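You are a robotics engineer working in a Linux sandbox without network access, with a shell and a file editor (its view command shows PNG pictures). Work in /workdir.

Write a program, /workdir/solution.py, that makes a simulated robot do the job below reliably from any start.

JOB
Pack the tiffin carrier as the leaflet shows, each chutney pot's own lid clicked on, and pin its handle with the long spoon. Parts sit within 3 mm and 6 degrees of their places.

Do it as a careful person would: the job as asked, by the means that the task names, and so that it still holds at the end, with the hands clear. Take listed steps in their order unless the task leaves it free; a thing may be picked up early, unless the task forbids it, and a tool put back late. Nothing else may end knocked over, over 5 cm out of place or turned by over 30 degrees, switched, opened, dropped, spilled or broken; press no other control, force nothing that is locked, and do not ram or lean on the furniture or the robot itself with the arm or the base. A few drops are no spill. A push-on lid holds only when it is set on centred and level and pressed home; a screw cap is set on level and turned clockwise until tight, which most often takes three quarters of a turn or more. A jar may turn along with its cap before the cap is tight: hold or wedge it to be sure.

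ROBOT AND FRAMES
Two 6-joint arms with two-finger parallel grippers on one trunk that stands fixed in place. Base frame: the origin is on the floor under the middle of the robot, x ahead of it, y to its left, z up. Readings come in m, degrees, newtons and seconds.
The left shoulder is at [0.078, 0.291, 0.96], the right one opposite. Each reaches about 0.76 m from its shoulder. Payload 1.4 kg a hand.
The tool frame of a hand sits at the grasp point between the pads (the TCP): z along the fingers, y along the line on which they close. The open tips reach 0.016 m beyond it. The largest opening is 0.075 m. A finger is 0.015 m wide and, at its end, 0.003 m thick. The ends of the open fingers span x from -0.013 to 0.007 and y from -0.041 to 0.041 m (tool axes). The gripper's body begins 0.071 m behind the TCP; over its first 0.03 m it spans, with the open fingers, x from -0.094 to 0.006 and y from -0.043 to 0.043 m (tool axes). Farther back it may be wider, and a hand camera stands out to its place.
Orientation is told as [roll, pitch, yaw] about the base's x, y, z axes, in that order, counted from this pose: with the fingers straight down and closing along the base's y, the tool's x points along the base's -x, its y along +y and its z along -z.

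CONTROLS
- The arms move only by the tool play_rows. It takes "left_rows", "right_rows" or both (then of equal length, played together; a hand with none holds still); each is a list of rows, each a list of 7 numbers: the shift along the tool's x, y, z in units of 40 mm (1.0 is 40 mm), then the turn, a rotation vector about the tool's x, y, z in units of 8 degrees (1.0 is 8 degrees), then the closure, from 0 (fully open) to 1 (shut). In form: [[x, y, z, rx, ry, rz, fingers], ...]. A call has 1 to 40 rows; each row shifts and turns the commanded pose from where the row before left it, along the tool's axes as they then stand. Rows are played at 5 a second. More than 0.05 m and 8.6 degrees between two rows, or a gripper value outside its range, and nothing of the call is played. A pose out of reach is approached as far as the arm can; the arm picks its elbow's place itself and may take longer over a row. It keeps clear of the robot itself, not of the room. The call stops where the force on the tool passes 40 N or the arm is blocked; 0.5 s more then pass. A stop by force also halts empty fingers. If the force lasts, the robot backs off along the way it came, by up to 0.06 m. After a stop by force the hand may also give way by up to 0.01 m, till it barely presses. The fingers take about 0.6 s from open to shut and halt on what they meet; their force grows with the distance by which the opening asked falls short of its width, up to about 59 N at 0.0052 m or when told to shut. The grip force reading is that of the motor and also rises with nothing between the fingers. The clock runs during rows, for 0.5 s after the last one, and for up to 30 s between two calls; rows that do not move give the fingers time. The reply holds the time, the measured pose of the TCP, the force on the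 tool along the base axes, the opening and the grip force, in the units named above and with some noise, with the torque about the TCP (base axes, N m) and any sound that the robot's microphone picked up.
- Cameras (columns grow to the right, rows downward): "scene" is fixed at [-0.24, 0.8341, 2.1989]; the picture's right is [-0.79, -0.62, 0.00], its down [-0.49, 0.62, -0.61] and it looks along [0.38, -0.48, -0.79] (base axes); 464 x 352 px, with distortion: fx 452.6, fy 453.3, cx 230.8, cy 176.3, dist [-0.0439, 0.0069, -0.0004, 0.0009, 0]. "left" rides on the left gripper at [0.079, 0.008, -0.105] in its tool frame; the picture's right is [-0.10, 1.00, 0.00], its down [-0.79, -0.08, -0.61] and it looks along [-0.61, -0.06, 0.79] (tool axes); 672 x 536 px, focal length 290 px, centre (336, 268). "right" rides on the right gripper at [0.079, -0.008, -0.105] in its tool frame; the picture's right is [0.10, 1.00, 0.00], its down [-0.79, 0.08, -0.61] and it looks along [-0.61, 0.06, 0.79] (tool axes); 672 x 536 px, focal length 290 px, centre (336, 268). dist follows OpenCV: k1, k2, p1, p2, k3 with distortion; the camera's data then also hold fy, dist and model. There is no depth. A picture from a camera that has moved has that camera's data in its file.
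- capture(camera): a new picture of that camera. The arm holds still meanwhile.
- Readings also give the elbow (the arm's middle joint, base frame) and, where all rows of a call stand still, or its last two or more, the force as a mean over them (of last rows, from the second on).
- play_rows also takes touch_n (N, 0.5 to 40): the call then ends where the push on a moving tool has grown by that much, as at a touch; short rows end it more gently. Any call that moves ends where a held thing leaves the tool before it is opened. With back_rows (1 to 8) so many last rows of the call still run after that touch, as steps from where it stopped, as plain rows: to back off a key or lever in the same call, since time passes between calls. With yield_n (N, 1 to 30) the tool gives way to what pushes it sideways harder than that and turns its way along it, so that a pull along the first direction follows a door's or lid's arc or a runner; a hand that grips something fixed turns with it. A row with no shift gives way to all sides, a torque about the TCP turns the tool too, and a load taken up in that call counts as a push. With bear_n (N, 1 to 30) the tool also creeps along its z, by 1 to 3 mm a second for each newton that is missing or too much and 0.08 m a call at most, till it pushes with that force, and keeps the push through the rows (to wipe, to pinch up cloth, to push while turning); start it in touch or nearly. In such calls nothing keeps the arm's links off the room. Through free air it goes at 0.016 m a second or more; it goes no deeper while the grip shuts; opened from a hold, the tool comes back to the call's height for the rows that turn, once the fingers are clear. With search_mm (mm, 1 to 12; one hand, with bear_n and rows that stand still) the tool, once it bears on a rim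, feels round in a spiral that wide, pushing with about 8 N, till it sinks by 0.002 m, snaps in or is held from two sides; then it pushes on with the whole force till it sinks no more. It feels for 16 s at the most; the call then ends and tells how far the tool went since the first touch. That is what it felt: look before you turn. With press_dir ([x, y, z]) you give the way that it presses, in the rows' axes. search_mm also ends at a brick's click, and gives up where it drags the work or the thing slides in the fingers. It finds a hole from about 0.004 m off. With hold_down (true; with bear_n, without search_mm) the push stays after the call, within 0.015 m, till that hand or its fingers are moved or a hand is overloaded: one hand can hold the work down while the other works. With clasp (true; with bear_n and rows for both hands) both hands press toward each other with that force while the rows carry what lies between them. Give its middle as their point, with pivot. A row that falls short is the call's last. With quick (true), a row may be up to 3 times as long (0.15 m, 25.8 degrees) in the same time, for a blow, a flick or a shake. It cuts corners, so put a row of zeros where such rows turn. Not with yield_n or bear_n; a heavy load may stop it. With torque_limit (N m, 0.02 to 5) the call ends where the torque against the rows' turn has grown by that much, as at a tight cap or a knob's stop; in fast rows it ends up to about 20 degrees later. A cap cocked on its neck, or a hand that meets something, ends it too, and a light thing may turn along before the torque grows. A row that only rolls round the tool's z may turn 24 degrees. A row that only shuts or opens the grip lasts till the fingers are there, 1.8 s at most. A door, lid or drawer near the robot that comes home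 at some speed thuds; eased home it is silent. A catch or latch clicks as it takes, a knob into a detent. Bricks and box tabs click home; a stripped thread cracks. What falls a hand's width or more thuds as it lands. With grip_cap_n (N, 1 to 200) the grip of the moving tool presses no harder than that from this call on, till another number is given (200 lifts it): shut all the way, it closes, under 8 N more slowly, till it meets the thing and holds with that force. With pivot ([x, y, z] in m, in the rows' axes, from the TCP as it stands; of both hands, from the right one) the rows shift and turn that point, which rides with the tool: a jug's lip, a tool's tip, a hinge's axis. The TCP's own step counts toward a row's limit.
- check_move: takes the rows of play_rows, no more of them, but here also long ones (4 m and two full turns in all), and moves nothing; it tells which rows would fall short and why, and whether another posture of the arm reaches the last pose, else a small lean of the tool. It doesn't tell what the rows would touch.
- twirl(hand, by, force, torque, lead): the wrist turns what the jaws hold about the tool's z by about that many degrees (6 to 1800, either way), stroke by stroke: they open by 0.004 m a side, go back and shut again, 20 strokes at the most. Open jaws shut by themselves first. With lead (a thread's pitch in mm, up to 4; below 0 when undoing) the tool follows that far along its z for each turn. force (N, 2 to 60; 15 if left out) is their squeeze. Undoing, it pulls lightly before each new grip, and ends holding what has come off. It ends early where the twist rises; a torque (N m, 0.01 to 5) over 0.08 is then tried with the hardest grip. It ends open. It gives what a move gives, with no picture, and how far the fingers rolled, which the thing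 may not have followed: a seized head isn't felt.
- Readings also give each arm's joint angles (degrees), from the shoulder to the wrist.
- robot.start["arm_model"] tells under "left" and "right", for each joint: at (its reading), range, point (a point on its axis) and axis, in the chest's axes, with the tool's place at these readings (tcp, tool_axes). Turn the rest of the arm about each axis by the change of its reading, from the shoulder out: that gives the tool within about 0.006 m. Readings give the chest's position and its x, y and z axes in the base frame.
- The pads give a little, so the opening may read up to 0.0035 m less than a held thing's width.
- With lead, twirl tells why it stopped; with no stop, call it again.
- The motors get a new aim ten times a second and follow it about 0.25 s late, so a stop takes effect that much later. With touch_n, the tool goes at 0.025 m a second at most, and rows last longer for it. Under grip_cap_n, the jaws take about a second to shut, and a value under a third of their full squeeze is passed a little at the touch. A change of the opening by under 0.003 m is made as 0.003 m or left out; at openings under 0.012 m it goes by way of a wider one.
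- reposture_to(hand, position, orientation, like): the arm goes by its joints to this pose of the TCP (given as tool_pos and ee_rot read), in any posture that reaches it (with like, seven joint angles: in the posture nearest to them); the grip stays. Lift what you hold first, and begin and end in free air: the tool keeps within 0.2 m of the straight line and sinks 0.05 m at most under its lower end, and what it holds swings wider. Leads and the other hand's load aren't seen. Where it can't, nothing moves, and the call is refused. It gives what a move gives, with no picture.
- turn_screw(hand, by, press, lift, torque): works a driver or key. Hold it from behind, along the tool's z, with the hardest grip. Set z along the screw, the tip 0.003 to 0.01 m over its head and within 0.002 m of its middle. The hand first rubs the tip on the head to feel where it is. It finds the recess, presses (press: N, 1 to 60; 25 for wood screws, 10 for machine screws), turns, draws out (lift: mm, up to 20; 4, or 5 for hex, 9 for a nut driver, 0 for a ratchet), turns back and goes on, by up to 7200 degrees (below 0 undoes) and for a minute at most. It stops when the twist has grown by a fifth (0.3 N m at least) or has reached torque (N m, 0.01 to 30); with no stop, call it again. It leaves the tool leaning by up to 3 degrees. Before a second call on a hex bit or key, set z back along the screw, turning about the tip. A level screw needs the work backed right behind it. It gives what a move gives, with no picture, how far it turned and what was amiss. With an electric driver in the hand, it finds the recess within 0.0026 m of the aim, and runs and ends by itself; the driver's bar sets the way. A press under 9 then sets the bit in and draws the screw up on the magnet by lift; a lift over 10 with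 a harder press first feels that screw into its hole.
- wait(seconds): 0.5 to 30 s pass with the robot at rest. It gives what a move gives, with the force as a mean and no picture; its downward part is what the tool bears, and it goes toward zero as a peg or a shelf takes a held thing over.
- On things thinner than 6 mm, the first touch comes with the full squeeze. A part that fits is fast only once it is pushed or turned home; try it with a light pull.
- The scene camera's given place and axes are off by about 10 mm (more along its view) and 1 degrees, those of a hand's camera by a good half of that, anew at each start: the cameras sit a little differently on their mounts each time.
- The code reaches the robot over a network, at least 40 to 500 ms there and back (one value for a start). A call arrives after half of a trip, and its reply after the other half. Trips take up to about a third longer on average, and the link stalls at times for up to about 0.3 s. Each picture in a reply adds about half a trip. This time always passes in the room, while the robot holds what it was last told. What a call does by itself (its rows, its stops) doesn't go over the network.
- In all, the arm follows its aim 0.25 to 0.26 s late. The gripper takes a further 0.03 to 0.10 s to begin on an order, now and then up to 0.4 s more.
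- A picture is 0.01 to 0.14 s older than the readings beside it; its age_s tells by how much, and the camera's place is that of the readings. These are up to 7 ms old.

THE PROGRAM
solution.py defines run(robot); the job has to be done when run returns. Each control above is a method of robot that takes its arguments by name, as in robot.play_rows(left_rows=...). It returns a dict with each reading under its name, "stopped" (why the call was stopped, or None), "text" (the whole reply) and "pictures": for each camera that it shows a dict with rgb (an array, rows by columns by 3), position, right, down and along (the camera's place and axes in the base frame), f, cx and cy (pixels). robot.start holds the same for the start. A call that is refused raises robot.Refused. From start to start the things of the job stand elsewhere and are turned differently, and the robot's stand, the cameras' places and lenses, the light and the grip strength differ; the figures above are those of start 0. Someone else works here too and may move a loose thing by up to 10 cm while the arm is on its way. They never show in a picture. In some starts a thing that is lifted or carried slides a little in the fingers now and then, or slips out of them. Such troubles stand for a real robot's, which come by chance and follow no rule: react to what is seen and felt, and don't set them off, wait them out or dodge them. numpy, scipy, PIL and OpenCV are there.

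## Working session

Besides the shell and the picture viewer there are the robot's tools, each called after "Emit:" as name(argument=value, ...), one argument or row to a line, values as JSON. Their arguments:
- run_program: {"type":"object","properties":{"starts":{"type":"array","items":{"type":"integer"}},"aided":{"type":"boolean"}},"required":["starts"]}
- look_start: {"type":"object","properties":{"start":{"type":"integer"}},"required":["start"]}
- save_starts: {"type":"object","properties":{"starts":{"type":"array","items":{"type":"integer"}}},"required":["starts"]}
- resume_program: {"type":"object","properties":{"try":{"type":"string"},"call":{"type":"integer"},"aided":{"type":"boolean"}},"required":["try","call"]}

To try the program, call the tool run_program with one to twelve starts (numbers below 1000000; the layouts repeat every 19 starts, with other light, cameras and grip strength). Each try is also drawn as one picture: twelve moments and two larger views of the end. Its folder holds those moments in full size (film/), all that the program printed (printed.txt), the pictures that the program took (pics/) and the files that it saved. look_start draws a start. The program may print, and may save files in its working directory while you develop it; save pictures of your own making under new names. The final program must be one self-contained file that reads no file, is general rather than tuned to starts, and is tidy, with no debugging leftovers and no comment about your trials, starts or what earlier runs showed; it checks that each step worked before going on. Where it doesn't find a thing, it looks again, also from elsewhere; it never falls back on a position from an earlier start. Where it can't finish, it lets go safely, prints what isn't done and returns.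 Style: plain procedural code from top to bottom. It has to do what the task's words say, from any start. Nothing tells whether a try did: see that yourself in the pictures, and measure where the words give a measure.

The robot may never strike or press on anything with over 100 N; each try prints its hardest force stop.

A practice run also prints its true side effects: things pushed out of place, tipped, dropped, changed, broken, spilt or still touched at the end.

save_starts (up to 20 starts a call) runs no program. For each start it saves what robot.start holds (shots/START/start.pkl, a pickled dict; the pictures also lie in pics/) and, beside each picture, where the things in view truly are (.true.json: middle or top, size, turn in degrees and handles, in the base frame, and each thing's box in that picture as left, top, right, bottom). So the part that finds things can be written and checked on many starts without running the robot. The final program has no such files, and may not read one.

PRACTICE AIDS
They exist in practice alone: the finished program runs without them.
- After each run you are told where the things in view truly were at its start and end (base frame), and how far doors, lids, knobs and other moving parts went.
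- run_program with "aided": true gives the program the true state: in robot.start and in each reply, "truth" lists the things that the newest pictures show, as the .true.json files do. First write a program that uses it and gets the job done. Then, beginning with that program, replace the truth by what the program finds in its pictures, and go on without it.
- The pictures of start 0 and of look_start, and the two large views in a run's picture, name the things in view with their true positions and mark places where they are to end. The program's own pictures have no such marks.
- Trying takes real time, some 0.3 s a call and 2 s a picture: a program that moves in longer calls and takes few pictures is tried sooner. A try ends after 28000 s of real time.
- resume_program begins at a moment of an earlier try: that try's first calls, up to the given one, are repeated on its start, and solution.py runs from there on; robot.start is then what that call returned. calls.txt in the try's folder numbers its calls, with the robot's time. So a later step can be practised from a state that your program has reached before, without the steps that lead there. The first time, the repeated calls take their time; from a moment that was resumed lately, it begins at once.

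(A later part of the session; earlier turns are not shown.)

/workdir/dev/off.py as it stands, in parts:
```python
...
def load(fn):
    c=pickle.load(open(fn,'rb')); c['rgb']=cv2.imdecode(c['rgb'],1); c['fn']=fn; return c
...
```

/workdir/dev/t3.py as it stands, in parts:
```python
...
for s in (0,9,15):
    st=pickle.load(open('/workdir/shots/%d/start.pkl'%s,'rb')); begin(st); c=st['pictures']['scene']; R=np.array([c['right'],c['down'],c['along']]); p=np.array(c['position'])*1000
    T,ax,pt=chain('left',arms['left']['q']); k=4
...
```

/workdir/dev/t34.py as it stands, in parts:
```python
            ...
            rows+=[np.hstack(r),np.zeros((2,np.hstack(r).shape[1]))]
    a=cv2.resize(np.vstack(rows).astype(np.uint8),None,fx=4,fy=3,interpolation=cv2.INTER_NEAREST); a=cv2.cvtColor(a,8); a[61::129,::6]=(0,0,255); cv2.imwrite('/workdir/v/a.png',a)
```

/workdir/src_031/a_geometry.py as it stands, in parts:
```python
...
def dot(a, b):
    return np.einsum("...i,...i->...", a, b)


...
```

Emit:
run_program(
  starts=[131,132,133,134,135,136,137,138,139,140,141,142],
  aided=false,
)

```text
start 131: the program ran to its end; ended at 1229 s after 648 calls; force stops 0; side effects: none; picture: runs/031_start131/film.png
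truly, at the start (base frame, m): tiffin carrier middle [0.523, -0.041, 0.826], turned -81.0 degrees; idli middle [0.457, -0.216, 0.753], turned -90.0 degrees; idli middle [0.457, -0.292, 0.753], turned -90.0 degrees; idli middle [0.457, -0.368, 0.753], turned -90.0 degrees; idli middle [0.457, -0.444, 0.753], turned -90.0 degrees; steel tier middle [0.434, 0.321, 0.767], turned -94.0 degrees; steel tier middle [0.6, 0.31, 0.767], turned -94.0 degrees; mint chutney pot middle [0.55, 0.195, 0.757], turned -94.0 degrees; tomato chutney pot middle [0.545, 0.119, 0.757], turned -94.0 degrees; vada middle [0.543, -0.235, 0.754], turned -90.0 degrees; vada middle [0.543, -0.33, 0.754], turned -90.0 degrees; vada middle [0.543, -0.425, 0.754], turned -90.0 degrees; tiffin lid middle [0.424, 0.165, 0.757], turned -94.0 degrees; carrying handle middle [0.635, -0.33, 0.777], turned -90.0 degrees; long tiffin spoon middle [0.39, -0.329, 0.754], turned -90.0 degrees; green pot lid middle [0.63, 0.19, 0.749], turned -94.0 degrees
truly, at the end (base frame, m): tiffin carrier middle [0.407, -0.024, 0.826], turned -80.0 degrees; steel tier middle [0.407, -0.024, 0.804], turned -149.0 degrees; steel tier middle [0.408, -0.023, 0.845], turned -106.0 degrees; tiffin lid middle [0.407, -0.024, 0.876], turned -122.0 degrees; carrying handle middle [0.407, -0.023, 0.905], turned -80.0 degrees; long tiffin spoon middle [0.41, -0.041, 0.897], turned -80.0 degrees; purple tray middle [0.525, -0.33, 0.747], turned -90.0 degrees; brown tray middle [0.513, 0.237, 0.747], turned -94.0 degrees; dishcloth middle [0.556, -0.647, 0.759], its own corners [[0.514, -0.624, 0.741], [0.511, -0.703, 0.747], [0.653, -0.694, 0.742], [0.7, -0.572, 0.741]], 27% lying open
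Mishap: something was moved during the work on the first idli
The carrier is packed and pinned.

start 132: the program ran to its end; ended at 1268 s after 650 calls; force stops 0; side effects: none; picture: runs/031_start132/film.png
truly, at the start (base frame, m): tiffin carrier middle [0.524, 0.098, 0.826], turned -115.0 degrees; idli middle [0.452, -0.066, 0.753], turned -90.0 degrees; idli middle [0.452, -0.142, 0.753], turned -90.0 degrees; idli middle [0.452, -0.218, 0.753], turned -90.0 degrees; idli middle [0.452, -0.294, 0.753], turned -90.0 degrees; steel tier middle [0.438, 0.467, 0.767], turned -89.0 degrees; steel tier middle [0.604, 0.468, 0.767], turned -89.0 degrees; mint chutney pot middle [0.563, 0.35, 0.757], turned -89.0 degrees; tomato chutney pot middle [0.564, 0.274, 0.757], turned -89.0 degrees; vada middle [0.538, -0.085, 0.754], turned -90.0 degrees; vada middle [0.538, -0.18, 0.754], turned -90.0 degrees; vada middle [0.538, -0.275, 0.754], turned -90.0 degrees; tiffin lid middle [0.439, 0.311, 0.757], turned -89.0 degrees; carrying handle middle [0.63, -0.18, 0.777], turned -90.0 degrees; long tiffin spoon middle [0.385, -0.179, 0.754], turned -90.0 degrees; green pot lid middle [0.643, 0.35, 0.749], turned -89.0 degrees
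truly, at the end (base frame, m): tiffin carrier middle [0.395, 0.075, 0.826], turned -78.0 degrees; steel tier middle [0.396, 0.075, 0.804], turned 146.0 degrees; steel tier middle [0.396, 0.075, 0.845], turned -121.0 degrees; tiffin lid middle [0.396, 0.075, 0.876], turned -121.0 degrees; carrying handle middle [0.396, 0.075, 0.905], turned -78.0 degrees; long tiffin spoon middle [0.4, 0.056, 0.897], turned -78.0 degrees; brown tray middle [0.523, 0.389, 0.747], turned -89.0 degrees; purple tray middle [0.52, -0.18, 0.747], turned -90.0 degrees; dishcloth middle [0.556, -0.496, 0.759], its own corners [[0.515, -0.474, 0.741], [0.511, -0.553, 0.747], [0.653, -0.544, 0.742], [0.7, -0.421, 0.741]], 27% lying open
The carrier is packed and pinned.

start 133: the program ran to its end; ended at 1468 s after 622 calls; force stops 0; side effects: none; picture: runs/031_start133/film.png
truly, at the start (base frame, m): tiffin carrier middle [0.554, 0.008, 0.826], turned -104.0 degrees; idli middle [0.449, -0.188, 0.753], turned -88.0 degrees; idli middle [0.452, -0.264, 0.753], turned -88.0 degrees; idli middle [0.455, -0.34, 0.753], turned -88.0 degrees; idli middle [0.458, -0.416, 0.753], turned -88.0 degrees; steel tier middle [0.426, 0.367, 0.767], turned -88.0 degrees; steel tier middle [0.592, 0.372, 0.767], turned -88.0 degrees; mint chutney pot middle [0.553, 0.253, 0.757], turned -88.0 degrees; tomato chutney pot middle [0.555, 0.177, 0.757], turned -88.0 degrees; vada middle [0.535, -0.204, 0.754], turned -88.0 degrees; vada middle [0.539, -0.299, 0.754], turned -88.0 degrees; vada middle [0.543, -0.394, 0.754], turned -88.0 degrees; tiffin lid middle [0.43, 0.211, 0.757], turned -88.0 degrees; carrying handle middle [0.631, -0.295, 0.777], turned -88.0 degrees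; long tiffin spoon middle [0.387, -0.304, 0.754], turned -88.0 degrees; green pot lid middle [0.633, 0.255, 0.749], turned -88.0 degrees
truly, at the end (base frame, m): tiffin carrier middle [0.407, -0.001, 0.826], turned -80.0 degrees; steel tier middle [0.407, 0.0, 0.845], turned -133.0 degrees; steel tier middle [0.407, -0.001, 0.804], turned -129.0 degrees; tiffin lid middle [0.407, 0.0, 0.876], turned -116.0 degrees; carrying handle middle [0.407, 0.0, 0.905], turned -81.0 degrees; long tiffin spoon middle [0.41, -0.019, 0.897], turned -81.0 degrees; brown tray middle [0.512, 0.292, 0.747], turned -88.0 degrees; purple tray middle [0.521, -0.299, 0.747], turned -88.0 degrees; dishcloth middle [0.556, -0.597, 0.759], its own corners [[0.514, -0.574, 0.741], [0.511, -0.653, 0.747], [0.653, -0.644, 0.742], [0.7, -0.522, 0.741]], 27% lying open
The carrier is packed and pinned.

start 134: the program ran to its end; ended at 1528 s after 680 calls; force stops 0; side effects: none; picture: runs/031_start134/film.png
truly, at the start (base frame, m): tiffin carrier middle [0.532, -0.016, 0.826], turned -95.0 degrees; idli middle [0.452, -0.166, 0.753], turned -90.0 degrees; idli middle [0.452, -0.242, 0.753], turned -90.0 degrees; idli middle [0.452, -0.318, 0.753], turned -90.0 degrees; idli middle [0.452, -0.394, 0.753], turned -90.0 degrees; steel tier middle [0.421, 0.347, 0.767], turned -90.0 degrees; steel tier middle [0.587, 0.346, 0.767], turned -90.0 degrees; mint chutney pot middle [0.545, 0.228, 0.757], turned -90.0 degrees; tomato chutney pot middle [0.544, 0.152, 0.757], turned -90.0 degrees; vada middle [0.538, -0.185, 0.754], turned -90.0 degrees; vada middle [0.538, -0.28, 0.754], turned -90.0 degrees; vada middle [0.538, -0.375, 0.754], turned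 -90.0 degrees; tiffin lid middle [0.42, 0.191, 0.757], turned -90.0 degrees; carrying handle middle [0.63, -0.28, 0.777], turned -90.0 degrees; long tiffin spoon middle [0.385, -0.279, 0.754], turned -90.0 degrees; green pot lid middle [0.625, 0.228, 0.749], turned -90.0 degrees
truly, at the end (base frame, m): tiffin carrier middle [0.4, 0.012, 0.826], turned -80.0 degrees; steel tier middle [0.4, 0.013, 0.845], turned -135.0 degrees; steel tier middle [0.4, 0.013, 0.804], turned -139.0 degrees; tiffin lid middle [0.401, 0.012, 0.876], turned -122.0 degrees; carrying handle middle [0.401, 0.012, 0.905], turned -80.0 degrees; long tiffin spoon middle [0.403, -0.005, 0.897], turned -79.0 degrees; purple tray middle [0.52, -0.28, 0.747], turned -90.0 degrees; brown tray middle [0.505, 0.268, 0.747], turned -90.0 degrees; dishcloth middle [0.556, -0.596, 0.759], its own corners [[0.515, -0.574, 0.741], [0.511, -0.653, 0.747], [0.653, -0.644, 0.742], [0.7, -0.521, 0.741]], 27% lying open
Mishap: stopped in row 3 (left hand): the held thing left the tool; the commanded pose is now the measured one
The carrier is packed and pinned.

start 135: the program ran to its end; ended at 1338 s after 567 calls; force stops 0; side effects: none; picture: runs/031_start135/film.png
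truly, at the start (base frame, m): tiffin carrier middle [0.544, 0.004, 0.826], turned -93.0 degrees; idli middle [0.453, -0.169, 0.753], turned -91.0 degrees; idli middle [0.452, -0.245, 0.753], turned -91.0 degrees; idli middle [0.451, -0.321, 0.753], turned -91.0 degrees; idli middle [0.449, -0.397, 0.753], turned -91.0 degrees; steel tier middle [0.423, 0.376, 0.767], turned -93.0 degrees; steel tier middle [0.589, 0.368, 0.767], turned -93.0 degrees; mint chutney pot middle [0.542, 0.252, 0.757], turned -93.0 degrees; tomato chutney pot middle [0.538, 0.176, 0.757], turned -93.0 degrees; vada middle [0.539, -0.189, 0.754], turned -91.0 degrees; vada middle [0.537, -0.284, 0.754], turned -91.0 degrees; vada middle [0.536, -0.379, 0.754], turned -91.0 degrees; tiffin lid middle [0.416, 0.22, 0.757], turned -93.0 degrees; carrying handle middle [0.629, -0.286, 0.777], turned -91.0 degrees; long tiffin spoon middle [0.384, -0.28, 0.754], turned -91.0 degrees; green pot lid middle [0.622, 0.249, 0.749], turned -93.0 degrees
truly, at the end (base frame, m): tiffin carrier middle [0.405, 0.003, 0.826], turned -81.0 degrees; steel tier middle [0.405, 0.004, 0.804], turned 143.0 degrees; steel tier middle [0.406, 0.003, 0.845], turned -117.0 degrees; tiffin lid middle [0.406, 0.003, 0.876], turned -125.0 degrees; carrying handle middle [0.405, 0.004, 0.905], turned -81.0 degrees; long tiffin spoon middle [0.407, -0.015, 0.897], turned -81.0 degrees; brown tray middle [0.504, 0.294, 0.747], turned -93.0 degrees; purple tray middle [0.519, -0.284, 0.747], turned -91.0 degrees; dishcloth middle [0.556, -0.597, 0.759], its own corners [[0.514, -0.574, 0.741], [0.511, -0.653, 0.747], [0.653, -0.644, 0.742], [0.7, -0.522, 0.741]], 27% lying open
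The carrier is packed and pinned.

start 136: the program ran to its end; ended at 1154 s after 572 calls; force stops 0; side effects: none; picture: runs/031_start136/film.png
truly, at the start (base frame, m): tiffin carrier middle [0.524, 0.052, 0.826], turned -84.0 degrees; idli middle [0.447, -0.106, 0.753], turned -87.0 degrees; idli middle [0.45, -0.182, 0.753], turned -87.0 degrees; idli middle [0.453, -0.258, 0.753], turned -87.0 degrees; idli middle [0.457, -0.334, 0.753], turned -87.0 degrees; steel tier middle [0.438, 0.419, 0.767], turned -91.0 degrees; steel tier middle [0.604, 0.417, 0.767], turned -91.0 degrees; mint chutney pot middle [0.561, 0.3, 0.757], turned -91.0 degrees; tomato chutney pot middle [0.56, 0.224, 0.757], turned -91.0 degrees; vada middle [0.533, -0.121, 0.754], turned -87.0 degrees; vada middle [0.538, -0.216, 0.754], turned -87.0 degrees; vada middle [0.542, -0.311, 0.754], turned -87.0 degrees; tiffin lid middle [0.437, 0.263, 0.757], turned -91.0 degrees; carrying handle middle [0.629, -0.212, 0.777], turned -87.0 degrees; long tiffin spoon middle [0.385, -0.222, 0.754], turned -87.0 degrees; green pot lid middle [0.641, 0.299, 0.749], turned -91.0 degrees
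truly, at the end (base frame, m): tiffin carrier middle [0.402, 0.035, 0.826], turned -79.0 degrees; steel tier middle [0.403, 0.035, 0.804], turned 141.0 degrees; steel tier middle [0.403, 0.034, 0.845], turned -102.0 degrees; tiffin lid middle [0.403, 0.036, 0.876], turned -122.0 degrees; carrying handle middle [0.402, 0.036, 0.905], turned -79.0 degrees; long tiffin spoon middle [0.406, 0.016, 0.897], turned -80.0 degrees; brown tray middle [0.521, 0.34, 0.747], turned -91.0 degrees; purple tray middle [0.52, -0.217, 0.747], turned -87.0 degrees; dishcloth middle [0.556, -0.546, 0.759], its own corners [[0.515, -0.524, 0.741], [0.511, -0.603, 0.747], [0.653, -0.594, 0.742], [0.7, -0.471, 0.741]], 27% lying open
The carrier is packed and pinned.

start 137: the program ran to its end; ended at 1451 s after 635 calls; force stops 0; side effects: none; picture: runs/031_start137/film.png
truly, at the start (base frame, m): tiffin carrier middle [0.531, 0.003, 0.826], turned -90.0 degrees; idli middle [0.441, -0.157, 0.753], turned -86.0 degrees; idli middle [0.447, -0.233, 0.753], turned -86.0 degrees; idli middle [0.452, -0.309, 0.753], turned -86.0 degrees; idli middle [0.457, -0.385, 0.753], turned -86.0 degrees; steel tier middle [0.418, 0.341, 0.767], turned -88.0 degrees; steel tier middle [0.584, 0.348, 0.767], turned -88.0 degrees; mint chutney pot middle [0.547, 0.228, 0.757], turned -88.0 degrees; tomato chutney pot middle [0.55, 0.152, 0.757], turned -88.0 degrees; vada middle [0.528, -0.17, 0.754], turned -86.0 degrees; vada middle [0.535, -0.265, 0.754], turned -86.0 degrees; vada middle [0.542, -0.359, 0.754], turned -86.0 degrees; tiffin lid middle [0.424, 0.185, 0.757], turned -88.0 degrees; carrying handle middle [0.627, -0.258, 0.777], turned -86.0 degrees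; long tiffin spoon middle [0.382, -0.274, 0.754], turned -86.0 degrees; green pot lid middle [0.627, 0.232, 0.749], turned -88.0 degrees
truly, at the end (base frame, m): tiffin carrier middle [0.406, 0.002, 0.826], turned -80.0 degrees; steel tier middle [0.406, 0.002, 0.845], turned -128.0 degrees; steel tier middle [0.405, 0.001, 0.804], turned -128.0 degrees; tiffin lid middle [0.405, 0.002, 0.876], turned -111.0 degrees; carrying handle middle [0.405, 0.002, 0.905], turned -80.0 degrees; long tiffin spoon middle [0.408, -0.018, 0.897], turned -80.0 degrees; brown tray middle [0.505, 0.267, 0.747], turned -88.0 degrees; purple tray middle [0.517, -0.266, 0.747], turned -86.0 degrees; dishcloth middle [0.556, -0.596, 0.759], its own corners [[0.515, -0.574, 0.741], [0.511, -0.653, 0.747], [0.653, -0.644, 0.742], [0.7, -0.521, 0.741]], 27% lying open
The carrier is packed and pinned.

start 138: the program ran to its end; ended at 1269 s after 596 calls; force stops 0; side effects: none; picture: runs/031_start138/film.png
truly, at the start (base frame, m): tiffin carrier middle [0.563, 0.006, 0.826], turned -85.0 degrees; idli middle [0.452, -0.166, 0.753], turned -90.0 degrees; idli middle [0.452, -0.242, 0.753], turned -90.0 degrees; idli middle [0.452, -0.318, 0.753], turned -90.0 degrees; idli middle [0.452, -0.394, 0.753], turned -90.0 degrees; steel tier middle [0.434, 0.37, 0.767], turned -92.0 degrees; steel tier middle [0.6, 0.365, 0.767], turned -92.0 degrees; mint chutney pot middle [0.554, 0.248, 0.757], turned -92.0 degrees; tomato chutney pot middle [0.552, 0.172, 0.757], turned -92.0 degrees; vada middle [0.538, -0.185, 0.754], turned -90.0 degrees; vada middle [0.538, -0.28, 0.754], turned -90.0 degrees; vada middle [0.538, -0.375, 0.754], turned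 -90.0 degrees; tiffin lid middle [0.429, 0.214, 0.757], turned -92.0 degrees; carrying handle middle [0.63, -0.28, 0.777], turned -90.0 degrees; long tiffin spoon middle [0.385, -0.279, 0.754], turned -90.0 degrees; green pot lid middle [0.634, 0.246, 0.749], turned -92.0 degrees
truly, at the end (base frame, m): tiffin carrier middle [0.399, -0.002, 0.826], turned -79.0 degrees; steel tier middle [0.399, -0.002, 0.845], turned 168.0 degrees; steel tier middle [0.4, -0.002, 0.804], turned -124.0 degrees; tiffin lid middle [0.399, -0.002, 0.876], turned -119.0 degrees; carrying handle middle [0.398, -0.001, 0.905], turned -79.0 degrees; long tiffin spoon middle [0.401, -0.019, 0.897], turned -79.0 degrees; purple tray middle [0.52, -0.28, 0.747], turned -90.0 degrees; brown tray middle [0.515, 0.29, 0.747], turned -92.0 degrees; dishcloth middle [0.556, -0.596, 0.759], its own corners [[0.515, -0.574, 0.741], [0.511, -0.653, 0.747], [0.653, -0.644, 0.742], [0.7, -0.521, 0.741]], 27% lying open
The carrier is packed and pinned.

start 139: the program ran to its end; ended at 1254 s after 587 calls; force stops 0; side effects: none; picture: runs/031_start139/film.png
truly, at the start (base frame, m): tiffin carrier middle [0.554, 0.0, 0.826], turned -110.0 degrees; idli middle [0.45, -0.165, 0.753], turned -89.0 degrees; idli middle [0.451, -0.241, 0.753], turned -89.0 degrees; idli middle [0.453, -0.317, 0.753], turned -89.0 degrees; idli middle [0.454, -0.393, 0.753], turned -89.0 degrees; steel tier middle [0.426, 0.363, 0.767], turned -88.0 degrees; steel tier middle [0.592, 0.37, 0.767], turned -88.0 degrees; mint chutney pot middle [0.555, 0.25, 0.757], turned -88.0 degrees; tomato chutney pot middle [0.558, 0.174, 0.757], turned -88.0 degrees; vada middle [0.536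, -0.183, 0.754], turned -89.0 degrees; vada middle [0.538, -0.278, 0.754], turned -89.0 degrees; vada middle [0.54, -0.373, 0.754], turned -89.0 degrees; tiffin lid middle [0.432, 0.207, 0.757], turned -88.0 degrees; carrying handle middle [0.63, -0.276, 0.777], turned -89.0 degrees; long tiffin spoon middle [0.385, -0.279, 0.754], turned -89.0 degrees; green pot lid middle [0.635, 0.254, 0.749], turned -88.0 degrees
truly, at the end (base frame, m): tiffin carrier middle [0.402, 0.005, 0.826], turned -80.0 degrees; steel tier middle [0.402, 0.005, 0.845], turned -136.0 degrees; steel tier middle [0.402, 0.005, 0.804], turned -129.0 degrees; tiffin lid middle [0.402, 0.005, 0.876], turned -116.0 degrees; carrying handle middle [0.402, 0.005, 0.905], turned -80.0 degrees; long tiffin spoon middle [0.405, -0.015, 0.897], turned -80.0 degrees; brown tray middle [0.513, 0.289, 0.747], turned -88.0 degrees; purple tray middle [0.52, -0.278, 0.747], turned -89.0 degrees; dishcloth middle [0.556, -0.597, 0.759], its own corners [[0.514, -0.574, 0.741], [0.511, -0.653, 0.747], [0.653, -0.644, 0.742], [0.7, -0.522, 0.741]], 27% lying open
The carrier is packed and pinned.

start 140: the program ran to its end; ended at 1163 s after 587 calls; force stops 0; side effects: none; picture: runs/031_start140/film.png
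truly, at the start (base frame, m): tiffin carrier middle [0.538, 0.052, 0.826], turned -94.0 degrees; idli middle [0.443, -0.109, 0.753], turned -86.0 degrees; idli middle [0.448, -0.185, 0.753], turned -86.0 degrees; idli middle [0.453, -0.26, 0.753], turned -86.0 degrees; idli middle [0.457, -0.336, 0.753], turned -86.0 degrees; steel tier middle [0.427, 0.418, 0.767], turned -93.0 degrees; steel tier middle [0.592, 0.408, 0.767], turned -93.0 degrees; mint chutney pot middle [0.544, 0.293, 0.757], turned -93.0 degrees; tomato chutney pot middle [0.539, 0.217, 0.757], turned -93.0 degrees; vada middle [0.53, -0.122, 0.754], turned -86.0 degrees; vada middle [0.536, -0.217, 0.754], turned -86.0 degrees; vada middle [0.542, -0.312, 0.754], turned -86.0 degrees; tiffin lid middle [0.418, 0.262, 0.757], turned -93.0 degrees; carrying handle middle [0.628, -0.212, 0.777], turned -86.0 degrees; long tiffin spoon middle [0.384, -0.226, 0.754], turned -86.0 degrees; green pot lid middle [0.624, 0.288, 0.749], turned -93.0 degrees
truly, at the end (base frame, m): tiffin carrier middle [0.404, 0.031, 0.826], turned -80.0 degrees; steel tier middle [0.405, 0.031, 0.804], turned 142.0 degrees; steel tier middle [0.404, 0.032, 0.845], turned -109.0 degrees; tiffin lid middle [0.404, 0.031, 0.876], turned -129.0 degrees; carrying handle middle [0.404, 0.032, 0.905], turned -80.0 degrees; long tiffin spoon middle [0.408, 0.012, 0.897], turned -80.0 degrees; brown tray middle [0.506, 0.335, 0.747], turned -93.0 degrees; purple tray middle [0.518, -0.218, 0.747], turned -86.0 degrees; dishcloth middle [0.556, -0.547, 0.759], its own corners [[0.514, -0.524, 0.741], [0.511, -0.603, 0.747], [0.653, -0.594, 0.742], [0.7, -0.472, 0.741]], 27% lying open
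The carrier is packed and pinned.

start 141: the program ran to its end; ended at 1355 s after 616 calls; force stops 0; side effects: none; picture: runs/031_start141/film.png
truly, at the start (base frame, m): tiffin carrier middle [0.516, 0.049, 0.826], turned -91.0 degrees; idli middle [0.444, -0.1, 0.753], turned -87.0 degrees; idli middle [0.447, -0.176, 0.753], turned -87.0 degrees; idli middle [0.451, -0.252, 0.753], turned -87.0 degrees; idli middle [0.454, -0.327, 0.753], turned -87.0 degrees; steel tier middle [0.422, 0.42, 0.767], turned -87.0 degrees; steel tier middle [0.588, 0.428, 0.767], turned -87.0 degrees; mint chutney pot middle [0.552, 0.308, 0.757], turned -87.0 degrees; tomato chutney pot middle [0.556, 0.232, 0.757], turned -87.0 degrees; vada middle [0.531, -0.115, 0.754], turned -87.0 degrees; vada middle [0.535, -0.21, 0.754], turned -87.0 degrees; vada middle [0.539, -0.305, 0.754], turned -87.0 degrees; tiffin lid middle [0.43, 0.264, 0.757], turned -87.0 degrees; carrying handle middle [0.627, -0.205, 0.777], turned -87.0 degrees; long tiffin spoon middle [0.382, -0.216, 0.754], turned -87.0 degrees; green pot lid middle [0.632, 0.313, 0.749], turned -87.0 degrees
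truly, at the end (base frame, m): tiffin carrier middle [0.393, 0.039, 0.826], turned -78.0 degrees; steel tier middle [0.393, 0.039, 0.845], turned 161.0 degrees; steel tier middle [0.393, 0.039, 0.804], turned -127.0 degrees; tiffin lid middle [0.393, 0.039, 0.876], turned -122.0 degrees; carrying handle middle [0.393, 0.04, 0.905], turned -78.0 degrees; long tiffin spoon middle [0.397, 0.02, 0.897], turned -78.0 degrees; brown tray middle [0.51, 0.346, 0.747], turned -87.0 degrees; purple tray middle [0.517, -0.21, 0.747], turned -87.0 degrees; dishcloth middle [0.556, -0.547, 0.759], its own corners [[0.514, -0.524, 0.741], [0.511, -0.603, 0.747], [0.653, -0.594, 0.742], [0.7, -0.472, 0.741]], 27% lying open
Mishap: something was moved during the work on the third vada
The carrier is packed and pinned.

start 142: the program ran to its end; ended at 1253 s after 593 calls; force stops 0; side effects: none; picture: runs/031_start142/film.png
truly, at the start (base frame, m): tiffin carrier middle [0.507, 0.107, 0.826], turned -114.0 degrees; idli middle [0.4, -0.078, 0.753], turned -88.0 degrees; idli middle [0.402, -0.154, 0.753], turned -88.0 degrees; idli middle [0.404, -0.23, 0.753], turned -88.0 degrees; idli middle [0.407, -0.306, 0.753], turned -88.0 degrees; steel tier middle [0.387, 0.478, 0.767], turned -91.0 degrees; steel tier middle [0.553, 0.475, 0.767], turned -91.0 degrees; mint chutney pot middle [0.509, 0.357, 0.757], turned -91.0 degrees; tomato chutney pot middle [0.507, 0.281, 0.757], turned -91.0 degrees; vada middle [0.486, -0.094, 0.754], turned -88.0 degrees; vada middle [0.489, -0.189, 0.754], turned -88.0 degrees; vada middle [0.492, -0.284, 0.754], turned -88.0 degrees; tiffin lid middle [0.384, 0.322, 0.757], turned -91.0 degrees; carrying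 handle middle [0.581, -0.186, 0.777], turned -88.0 degrees; long tiffin spoon middle [0.336, -0.192, 0.754], turned -88.0 degrees; green pot lid middle [0.588, 0.356, 0.749], turned -91.0 degrees
truly, at the end (base frame, m): tiffin carrier middle [0.357, 0.08, 0.826], turned -80.0 degrees; steel tier middle [0.357, 0.08, 0.804], turned 144.0 degrees; steel tier middle [0.357, 0.08, 0.845], turned -136.0 degrees; tiffin lid middle [0.357, 0.08, 0.876], turned -139.0 degrees; carrying handle middle [0.357, 0.081, 0.905], turned -80.0 degrees; long tiffin spoon middle [0.36, 0.06, 0.897], turned -80.0 degrees; brown tray middle [0.469, 0.398, 0.747], turned -91.0 degrees; purple tray middle [0.471, -0.19, 0.747], turned -88.0 degrees; dishcloth middle [0.506, -0.496, 0.759], its own corners [[0.465, -0.474, 0.741], [0.461, -0.553, 0.747], [0.603, -0.544, 0.742], [0.65, -0.421, 0.741]], 27% lying open
Mishap: something was moved during the work on the second idli
The carrier is packed and pinned.
```

```bash
cd /workdir; ls runs/031_start134; ls runs/031_start134/pics | head -4; ls runs/031_start134/pics | wc -l; grep -n "left the tool" runs/031_start134/calls.txt | cut -c1-200; sed -n 1,6p runs/031_start134/calls.txt | cut -c1-200; ls runs/031_start134/film
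```

```text
calls.txt
film
film.png
pics
printed.txt
solution.py
000_left.json
000_left.png
000_right.json
000_right.png
440
1 4.9 s play_rows
2 5.3 s capture
3 12.2 s play_rows
4 12.6 s capture
5 15.8 s play_rows
6 16.2 s capture
00_0s.png
01_42s.png
02_101s.png
03_147s.png
04_231s.png
05_334s.png
06_533s.png
07_754s.png
08_928s.png
09_1092s.png
10_1349s.png
11_1528s.png
```

View /workdir/runs/031_start134/film.png

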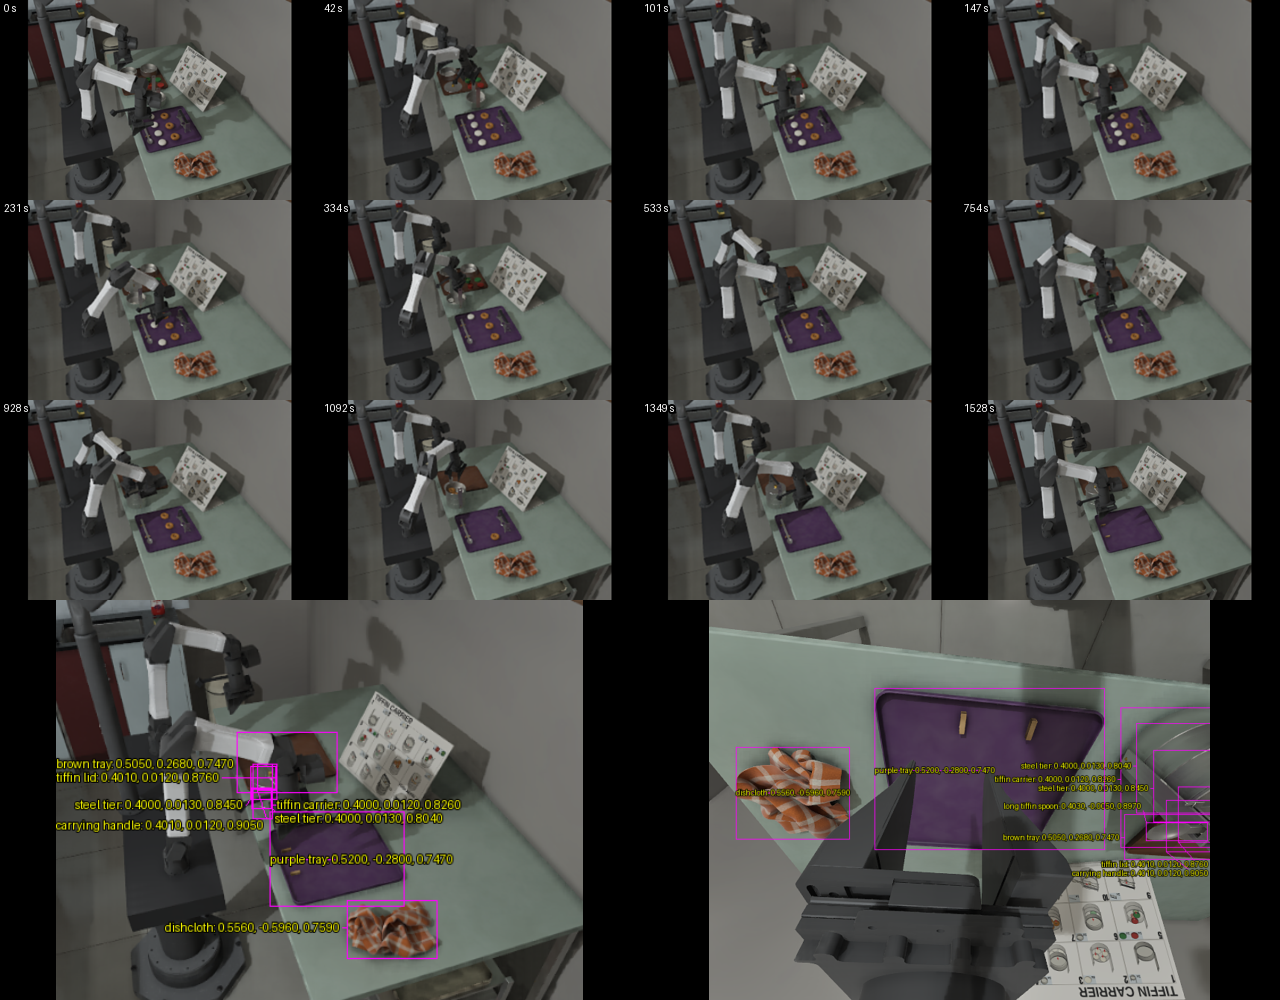

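```bash
cd /workdir/dev; cat > lv.py <<'E'
# lv.py RUN start:x,y ... : montage of the last overhead picture of each layer (final builds)
import sys,glob,json,cv2,numpy as np
run=sys.argv[1]; tiles=[]
for a in sys.argv[2:]:
    s,c=a.split(':'); c=np.array([float(v) for v in c.split(',')])/1000
    best={}
    for f in sorted(glob.glob(f'/workdir/runs/{run}_start{s}/pics/*.json')):
        if 'scene' in f: continue
        d=json.load(open(f)); p=np.array(d['position']); al=np.array(d['along'])
        if np.hypot(*(p[:2]-c))<75 and -0.9<al[2]<-0.6:
            for k,(hand,z) in enumerate([('right',.744),('left',.785),('right',.826)]):
                if hand in f and abs(p[2]-z-.237)<.036: best[k]=(f,d,z)
    row=[]
    for k in range(3):
        if k not in best: row.append(np.zeros((230,230,3),np.uint8)); continue
        f,d,z=best[k]; v=np.r_[c,z+.02]-d['position']; u=[d['f']*(v@d['right'])/(v@d['along'])+d['cx'],d['f']*(v@d['down'])/(v@d['along'])+d['cy']]
        im=cv2.getRectSubPix(cv2.imread(f[:-4]+'png'),(330,330),tuple(map(float,u))); im=cv2.resize(im[::-1,::-1],(230,230),interpolation=cv2.INTER_AREA)
        cv2.putText(im,f"{s} #{f.split('/')[-1][:3]}",(3,14),0,.45,(0,255,255),1); row.append(im)
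    tiles.append(np.hstack(row))
if len(tiles)%2: tiles.append(0*tiles[0])
cv2.imwrite('/workdir/v/a.png',np.vstack([np.hstack(tiles[i:i+2]) for i in range(0,len(tiles),2)]))
E
cat ../runs/031_start134/pics/010_left.json 2>/dev/null | head -c 500; python3 lv.py 031 131:407,-24 132:395,75 133:407,-1 134:400,12 135:405,3 136:402,35 137:406,2 138:399,-2 139:402,5 140:404,31 141:393,39 142:357,80
```

```text
(no output)
```

View /workdir/v/a.png

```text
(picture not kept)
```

```bash
cd /workdir/dev; python3 - <<'E'
s=open('lv.py').read()
a=s.index("    for f in sorted"); b=s.index("    row=[]")
s=s[:a]+'''    prev=None
    for f in sorted(glob.glob(f'/workdir/runs/{run}_start{s}/pics/*.json')):
        if 'scene' in f: continue
        d=json.load(open(f)); now=None
        for k,(hand,z) in enumerate([('right',.744),('left',.785),('right',.826)]):
            v=np.r_[c,z]-d['position']; r=np.linalg.norm(v); e=np.array([d['right'],d['down'],d['along']])@v/r
            if hand in f and .195<r<.285 and abs(e[0])<.13 and -.68<e[1]<-.28:
                now=k,f,d,z
                if prev and prev[0]==k and np.dot(prev[2]['right'],d['right'])<.93: best[k]=min((prev[1:],now[1:]),key=lambda t:-np.dot(np.r_[c,z]-t[1]['position'],t[1]['down']))
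        prev=now
'''+s[b:]
s=s.replace("(330,330)","(290,290)")
open('lv.py','w').write(s)
E
python3 lv.py 031 131:407,-24 132:395,75 133:407,-1 134:400,12 135:405,3 136:402,35 137:406,2 138:399,-2 139:402,5 140:404,31 141:393,39 142:357,80
```

```text
(no output)
```

View /workdir/v/a.png

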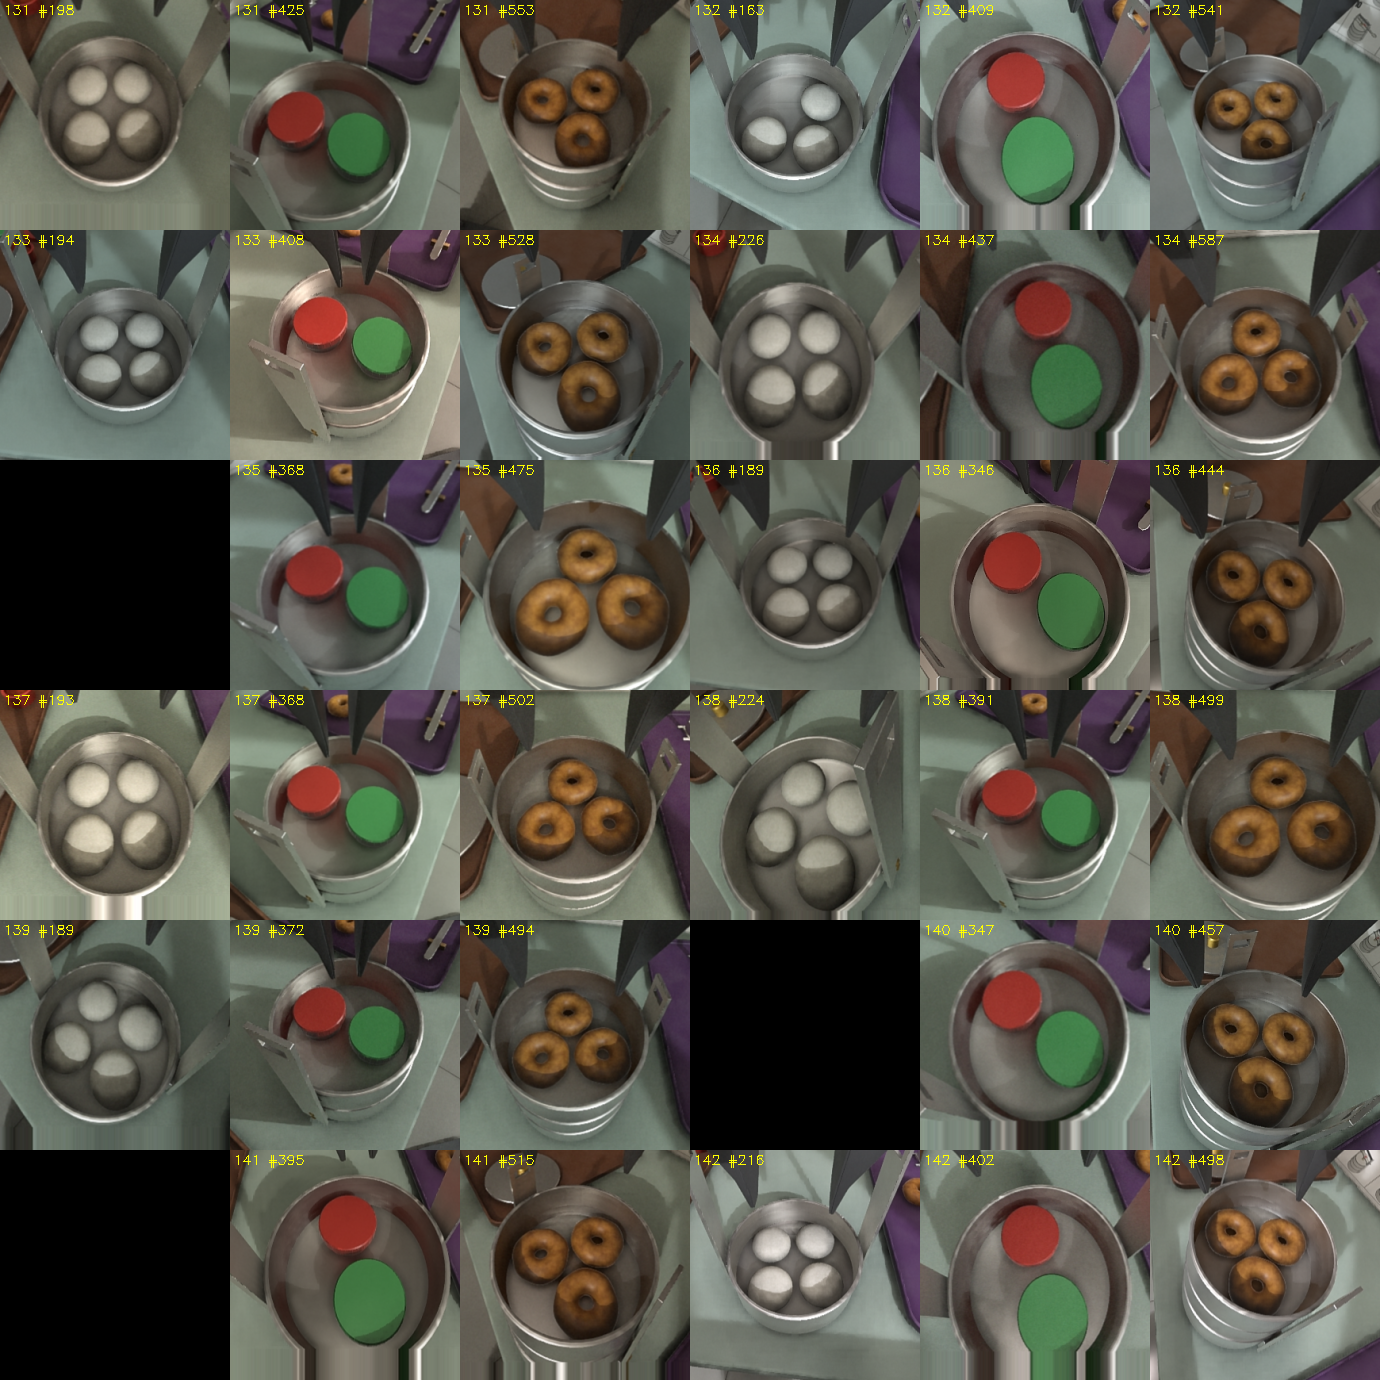

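```bash
cd /workdir/dev; cat > lv2.py <<'E'
import glob,cv2,numpy as np
def tile(f,s):
    im=cv2.resize(cv2.imread(f)[::-1,::-1],None,fx=s,fy=s,interpolation=cv2.INTER_AREA); cv2.putText(im,f.split('start')[1][:3]+' '+f.split('/')[-1][:5],(3,14),0,.45,(0,255,255),1); return im
row=[]
for s in 132,135,140,141:
    fs=sorted(glob.glob(f'/workdir/runs/031_start{s}/pics/*.png'))
    k=next(i for i,f in enumerate(fs) if i>40 and 'left' in f); row.append([tile(fs[k-2],.5),tile(fs[k-1],.5)])
cv2.imwrite('/workdir/v/a.png',np.hstack([np.vstack(r) for r in row]))
fs=[f for f in sorted(glob.glob('/workdir/runs/031_start134/pics/*.png')) if 'left' in f and int(f.split('/')[-1][:3])>226]
print(len(fs)); ts=[tile(f,.2) for f in fs]; ts+=[0*ts[0]]*(-len(ts)%12)
cv2.imwrite('/workdir/v/b.png',np.vstack([np.hstack(ts[i:i+12]) for i in range(0,len(ts),12)]))
E
python3 lv2.py
```

```text
83
```

View /workdir/v/a.png

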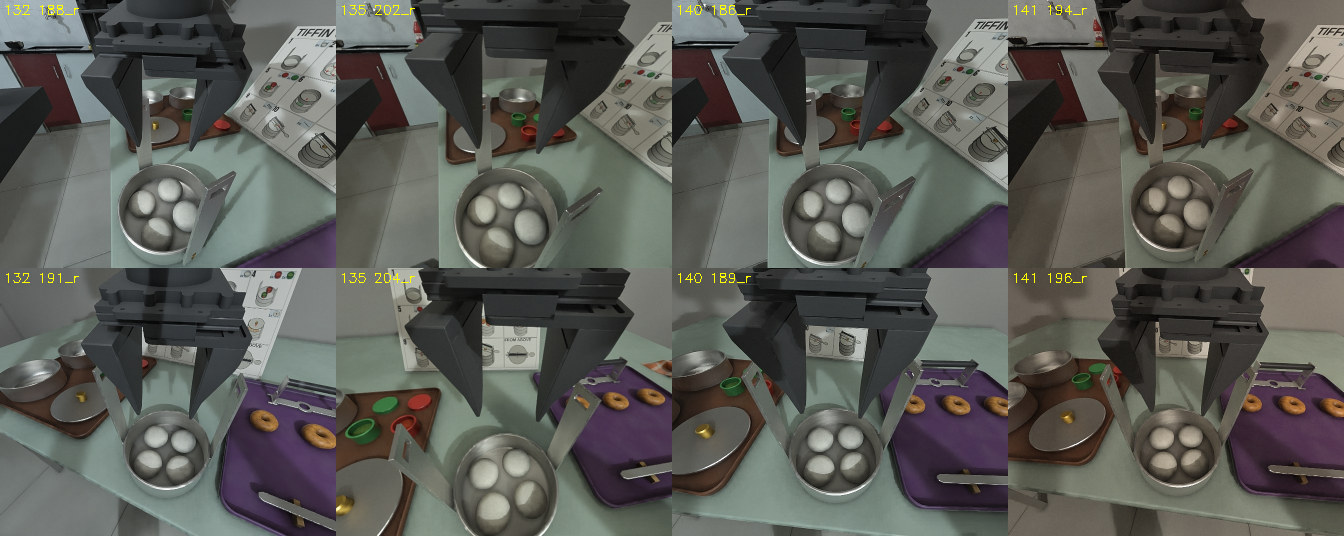

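View /workdir/v/b.png

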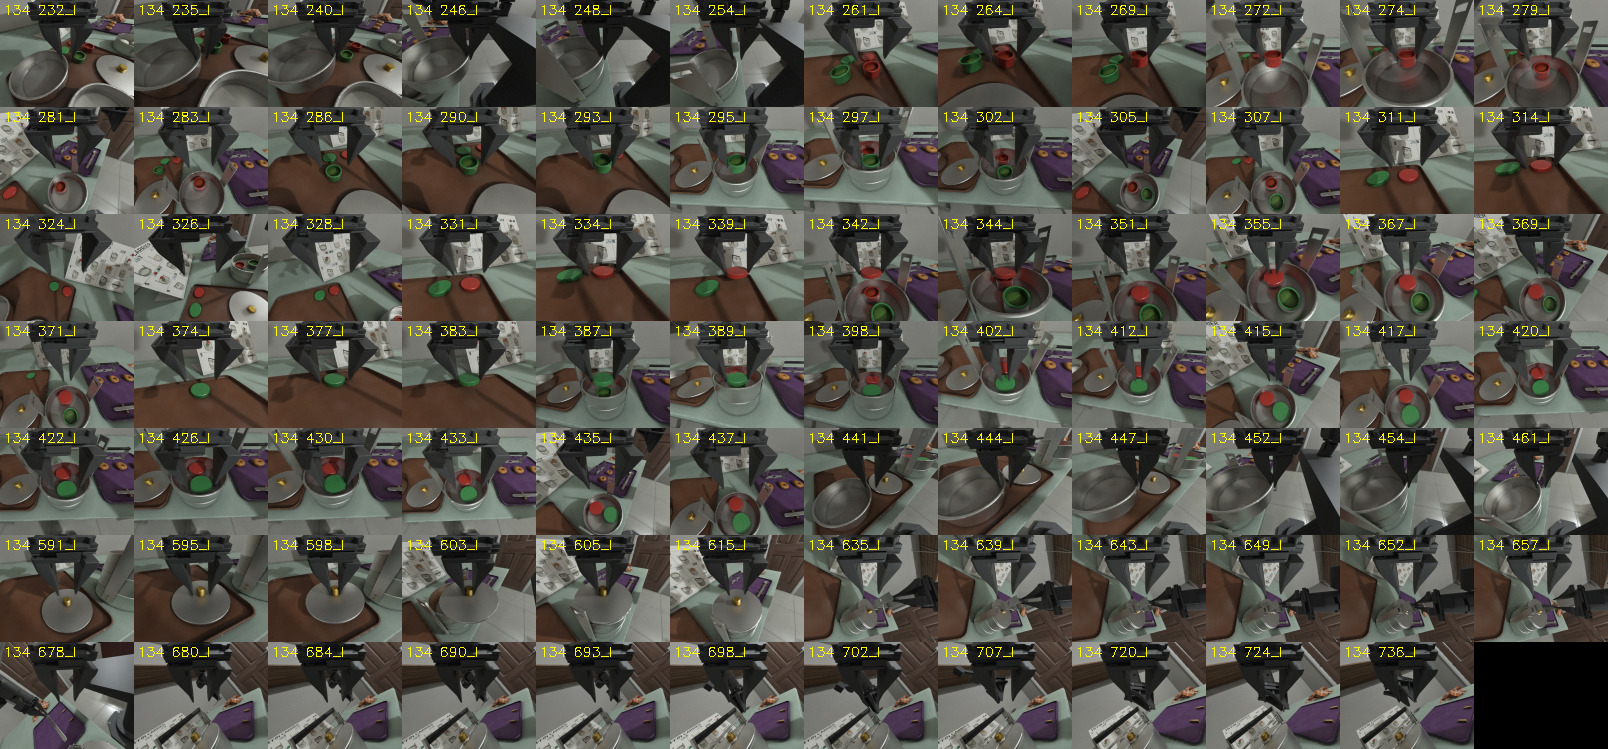

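```bash
cd /workdir/dev; for r in 024 026 027; do python3 sm.py $r 2>&1 | cut -c1-230 | grep -v '^ ' | head -14; done; cd ..; diff <(cat src_027/*.py | grep -v '#D$') <(cat src/*.py | grep -v '#D$') | grep -c '^[<>]'; cmp solution.py final_031.py && echo same
```

```text
## 024_start39 635 ===== end clock 1195.4 cpu 162
## 024_start40 626 ===== end clock 1226.3 cpu 166
## 024_start43 675 ===== end clock 1284.4 cpu 167
## 024_start48 644 ===== end clock 1290.4 cpu 173
## 024_start61 674 ===== end clock 1564.7 cpu 164
## 024_start62 624 ===== end clock 1305.0 cpu 161
## 024_start67 810 ===== end clock 1460.0 cpu 184
## 024_start68 616 ===== end clock 1242.6 cpu 160
## 024_start69 701 ===== end clock 1594.5 cpu 173
## 024_start70 670 ===== end clock 1309.8 cpu 166
## 024_start71 627 ===== end clock 1254.7 cpu 156
## 024_start72 613 ===== end clock 1168.2 cpu 171
## 026_start83 229 ===== end clock 526.4 cpu 80
## 026_start84 786 ===== end clock 1435.5 cpu 213
## 026_start85 718 ===== end clock 1712.8 cpu 223
## 026_start86 684 ===== end clock 1537.1 cpu 192
## 026_start87 674 ===== end clock 1480.4 cpu 196
## 026_start88 689 ===== end clock 1481.2 cpu 193
## 026_start89 594 ===== end clock 1269.5 cpu 187
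## 026_start90 716 ===== end clock 1518.8 cpu 222
## 026_start91 644 ===== end clock 1399.7 cpu 195
## 026_start92 672 ===== end clock 1606.3 cpu 196
## 026_start93 731 ===== end clock 1601.8 cpu 195
## 026_start94 706 ===== end clock 1390.8 cpu 216
## 027_start100 606 ===== end clock 1169.3 cpu 161
## 027_start101 705 ===== end clock 1330.6 cpu 171
## 027_start102 660 ===== end clock 1207.7 cpu 165
## 027_start103 593 ===== end clock 1271.9 cpu 159
## 027_start104 838 ===== end clock 1811.7 cpu 205
## 027_start105 707 ===== end clock 1346.6 cpu 168
## 027_start83 648 ===== end clock 1316.2 cpu 167
## 027_start95 668 ===== end clock 1652.4 cpu 175
## 027_start96 637 ===== end clock 1338.8 cpu 162
## 027_start97 693 ===== end clock 1341.9 cpu 162
## 027_start98 630 ===== end clock 1299.1 cpu 155
## 027_start99 678 ===== end clock 1418.5 cpu 173
154
same
```

```bash
cd /workdir/dev; cat sm.py | head -40; python3 sm.py 027 2>&1 | cut -c1-260 | head -8
```

```text
import sys,glob,re
# sm.py RUNNO : one summary per start
for d in sorted(glob.glob('/workdir/runs/%s_*'%sys.argv[1])):
    L=open(d+'/log.txt').read().split('\n'); print('##',d.split('/')[-1],[l for l in L if '=====' in l][-1])
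    steps={}; last={}; moved={}; lost={}; cur='survey'; ev=[]
    for l in L:
        if m:=re.match(r'\d+ STEP (.*) (\d+)',l): steps[m[1]]=int(m[2]); cur=m[1]
        if 'CHECK inspected' in l:
            for m in re.finditer(r'(\w+) true\((\S+) (\S+) (\S+) t(\S+)\)',l): last[m[1]]=[float(v) for v in m.groups()[1:]]
        if m:=re.match(r'\d+ +MOVED (\D+) ',l): moved[m[1]]=moved.get(m[1],0)+1
        if m:=re.match(r'(\d+) +LOST (\D+) (still|found)',l): lost.setdefault(m[2],[]).append(m[1]+m[3][0])
        if 'MISHAP' in l or ('!!' in l and 'snap' not in l) or 'Error' in l: ev.append('%s{%s}'%(l.replace('MISHAP ','')[:130],cur))
    G=dict(fiid=(26.2,-26.2),seid=(-26.2,-26.2),thid=(26.2,26.2),foid=(-26.2,26.2),repo=(0,30),grpo=(0,-30),reca=(0,30),grca=(0,-30),fiva=(28.6,-16.5),seva=(-28.6,-16.5),thva=(0,33),spo=(18.3,0))
    if last: print('  err',' '.join('%s:%.1f'%(k,((v[0]-G.get(k,(0,0))[0])**2+(v[1]-G.get(k,(0,0))[1])**2)**.5)+('/t%d'%v[3] if v[3]>2 else '') for k,v in last.items()))
    print('  retries',{k:v for k,v in steps.items() if v>1},'snaps',sum('snap' in l for l in L),'moved',moved,'lost',{k:v if len(v)<5 else v[:2]+[len(v)]+v[-1:] for k,v in lost.items()})
    for e in ev[:int(sys.argv[2]) if sys.argv[2:] else 8]: print('   ',e)
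## 027_start100 606 ===== end clock 1169.3 cpu 161
  err fiid:1.1 seid:0.5 thid:1.1 foid:1.1 fiti:1.0 repo:0.7 grpo:0.7 grca:0.7 seti:0.0 fiva:0.9 seva:0.6 thva:1.1 lid:1.0 han:1.0 spo:0.4
  retries {'second vada': 2, 'spoon': 2} snaps 2 moved {'carrier': 4, 'first tier': 1} lost {}
## 027_start101 705 ===== end clock 1330.6 cpu 171
  err fiid:0.4 seid:1.5 thid:1.7 foid:1.2 fiti:1.0 repo:0.7 grpo:1.4 grca:1.4 seti:1.0 fiva:0.9 seva:0.4 thva:0.4 lid:0.0 han:1.4 spo:1.0
  retries {'first idli': 2, 'green pot': 2, 'first vada': 2, 'spoon': 2} snaps 2 moved {} lost {}
## 027_start102 660 ===== end clock 1207.7 cpu 165
  err fiid:0.4 seid:1.2 thid:0.4 foid:0.4 fiti:1.4 repo:0.4 grpo:2.0 grca:2.0 seti:1.0 fiva:0.5 seva:0.5 thva:0.7 lid:0.0 han:1.0 spo:0.9
```

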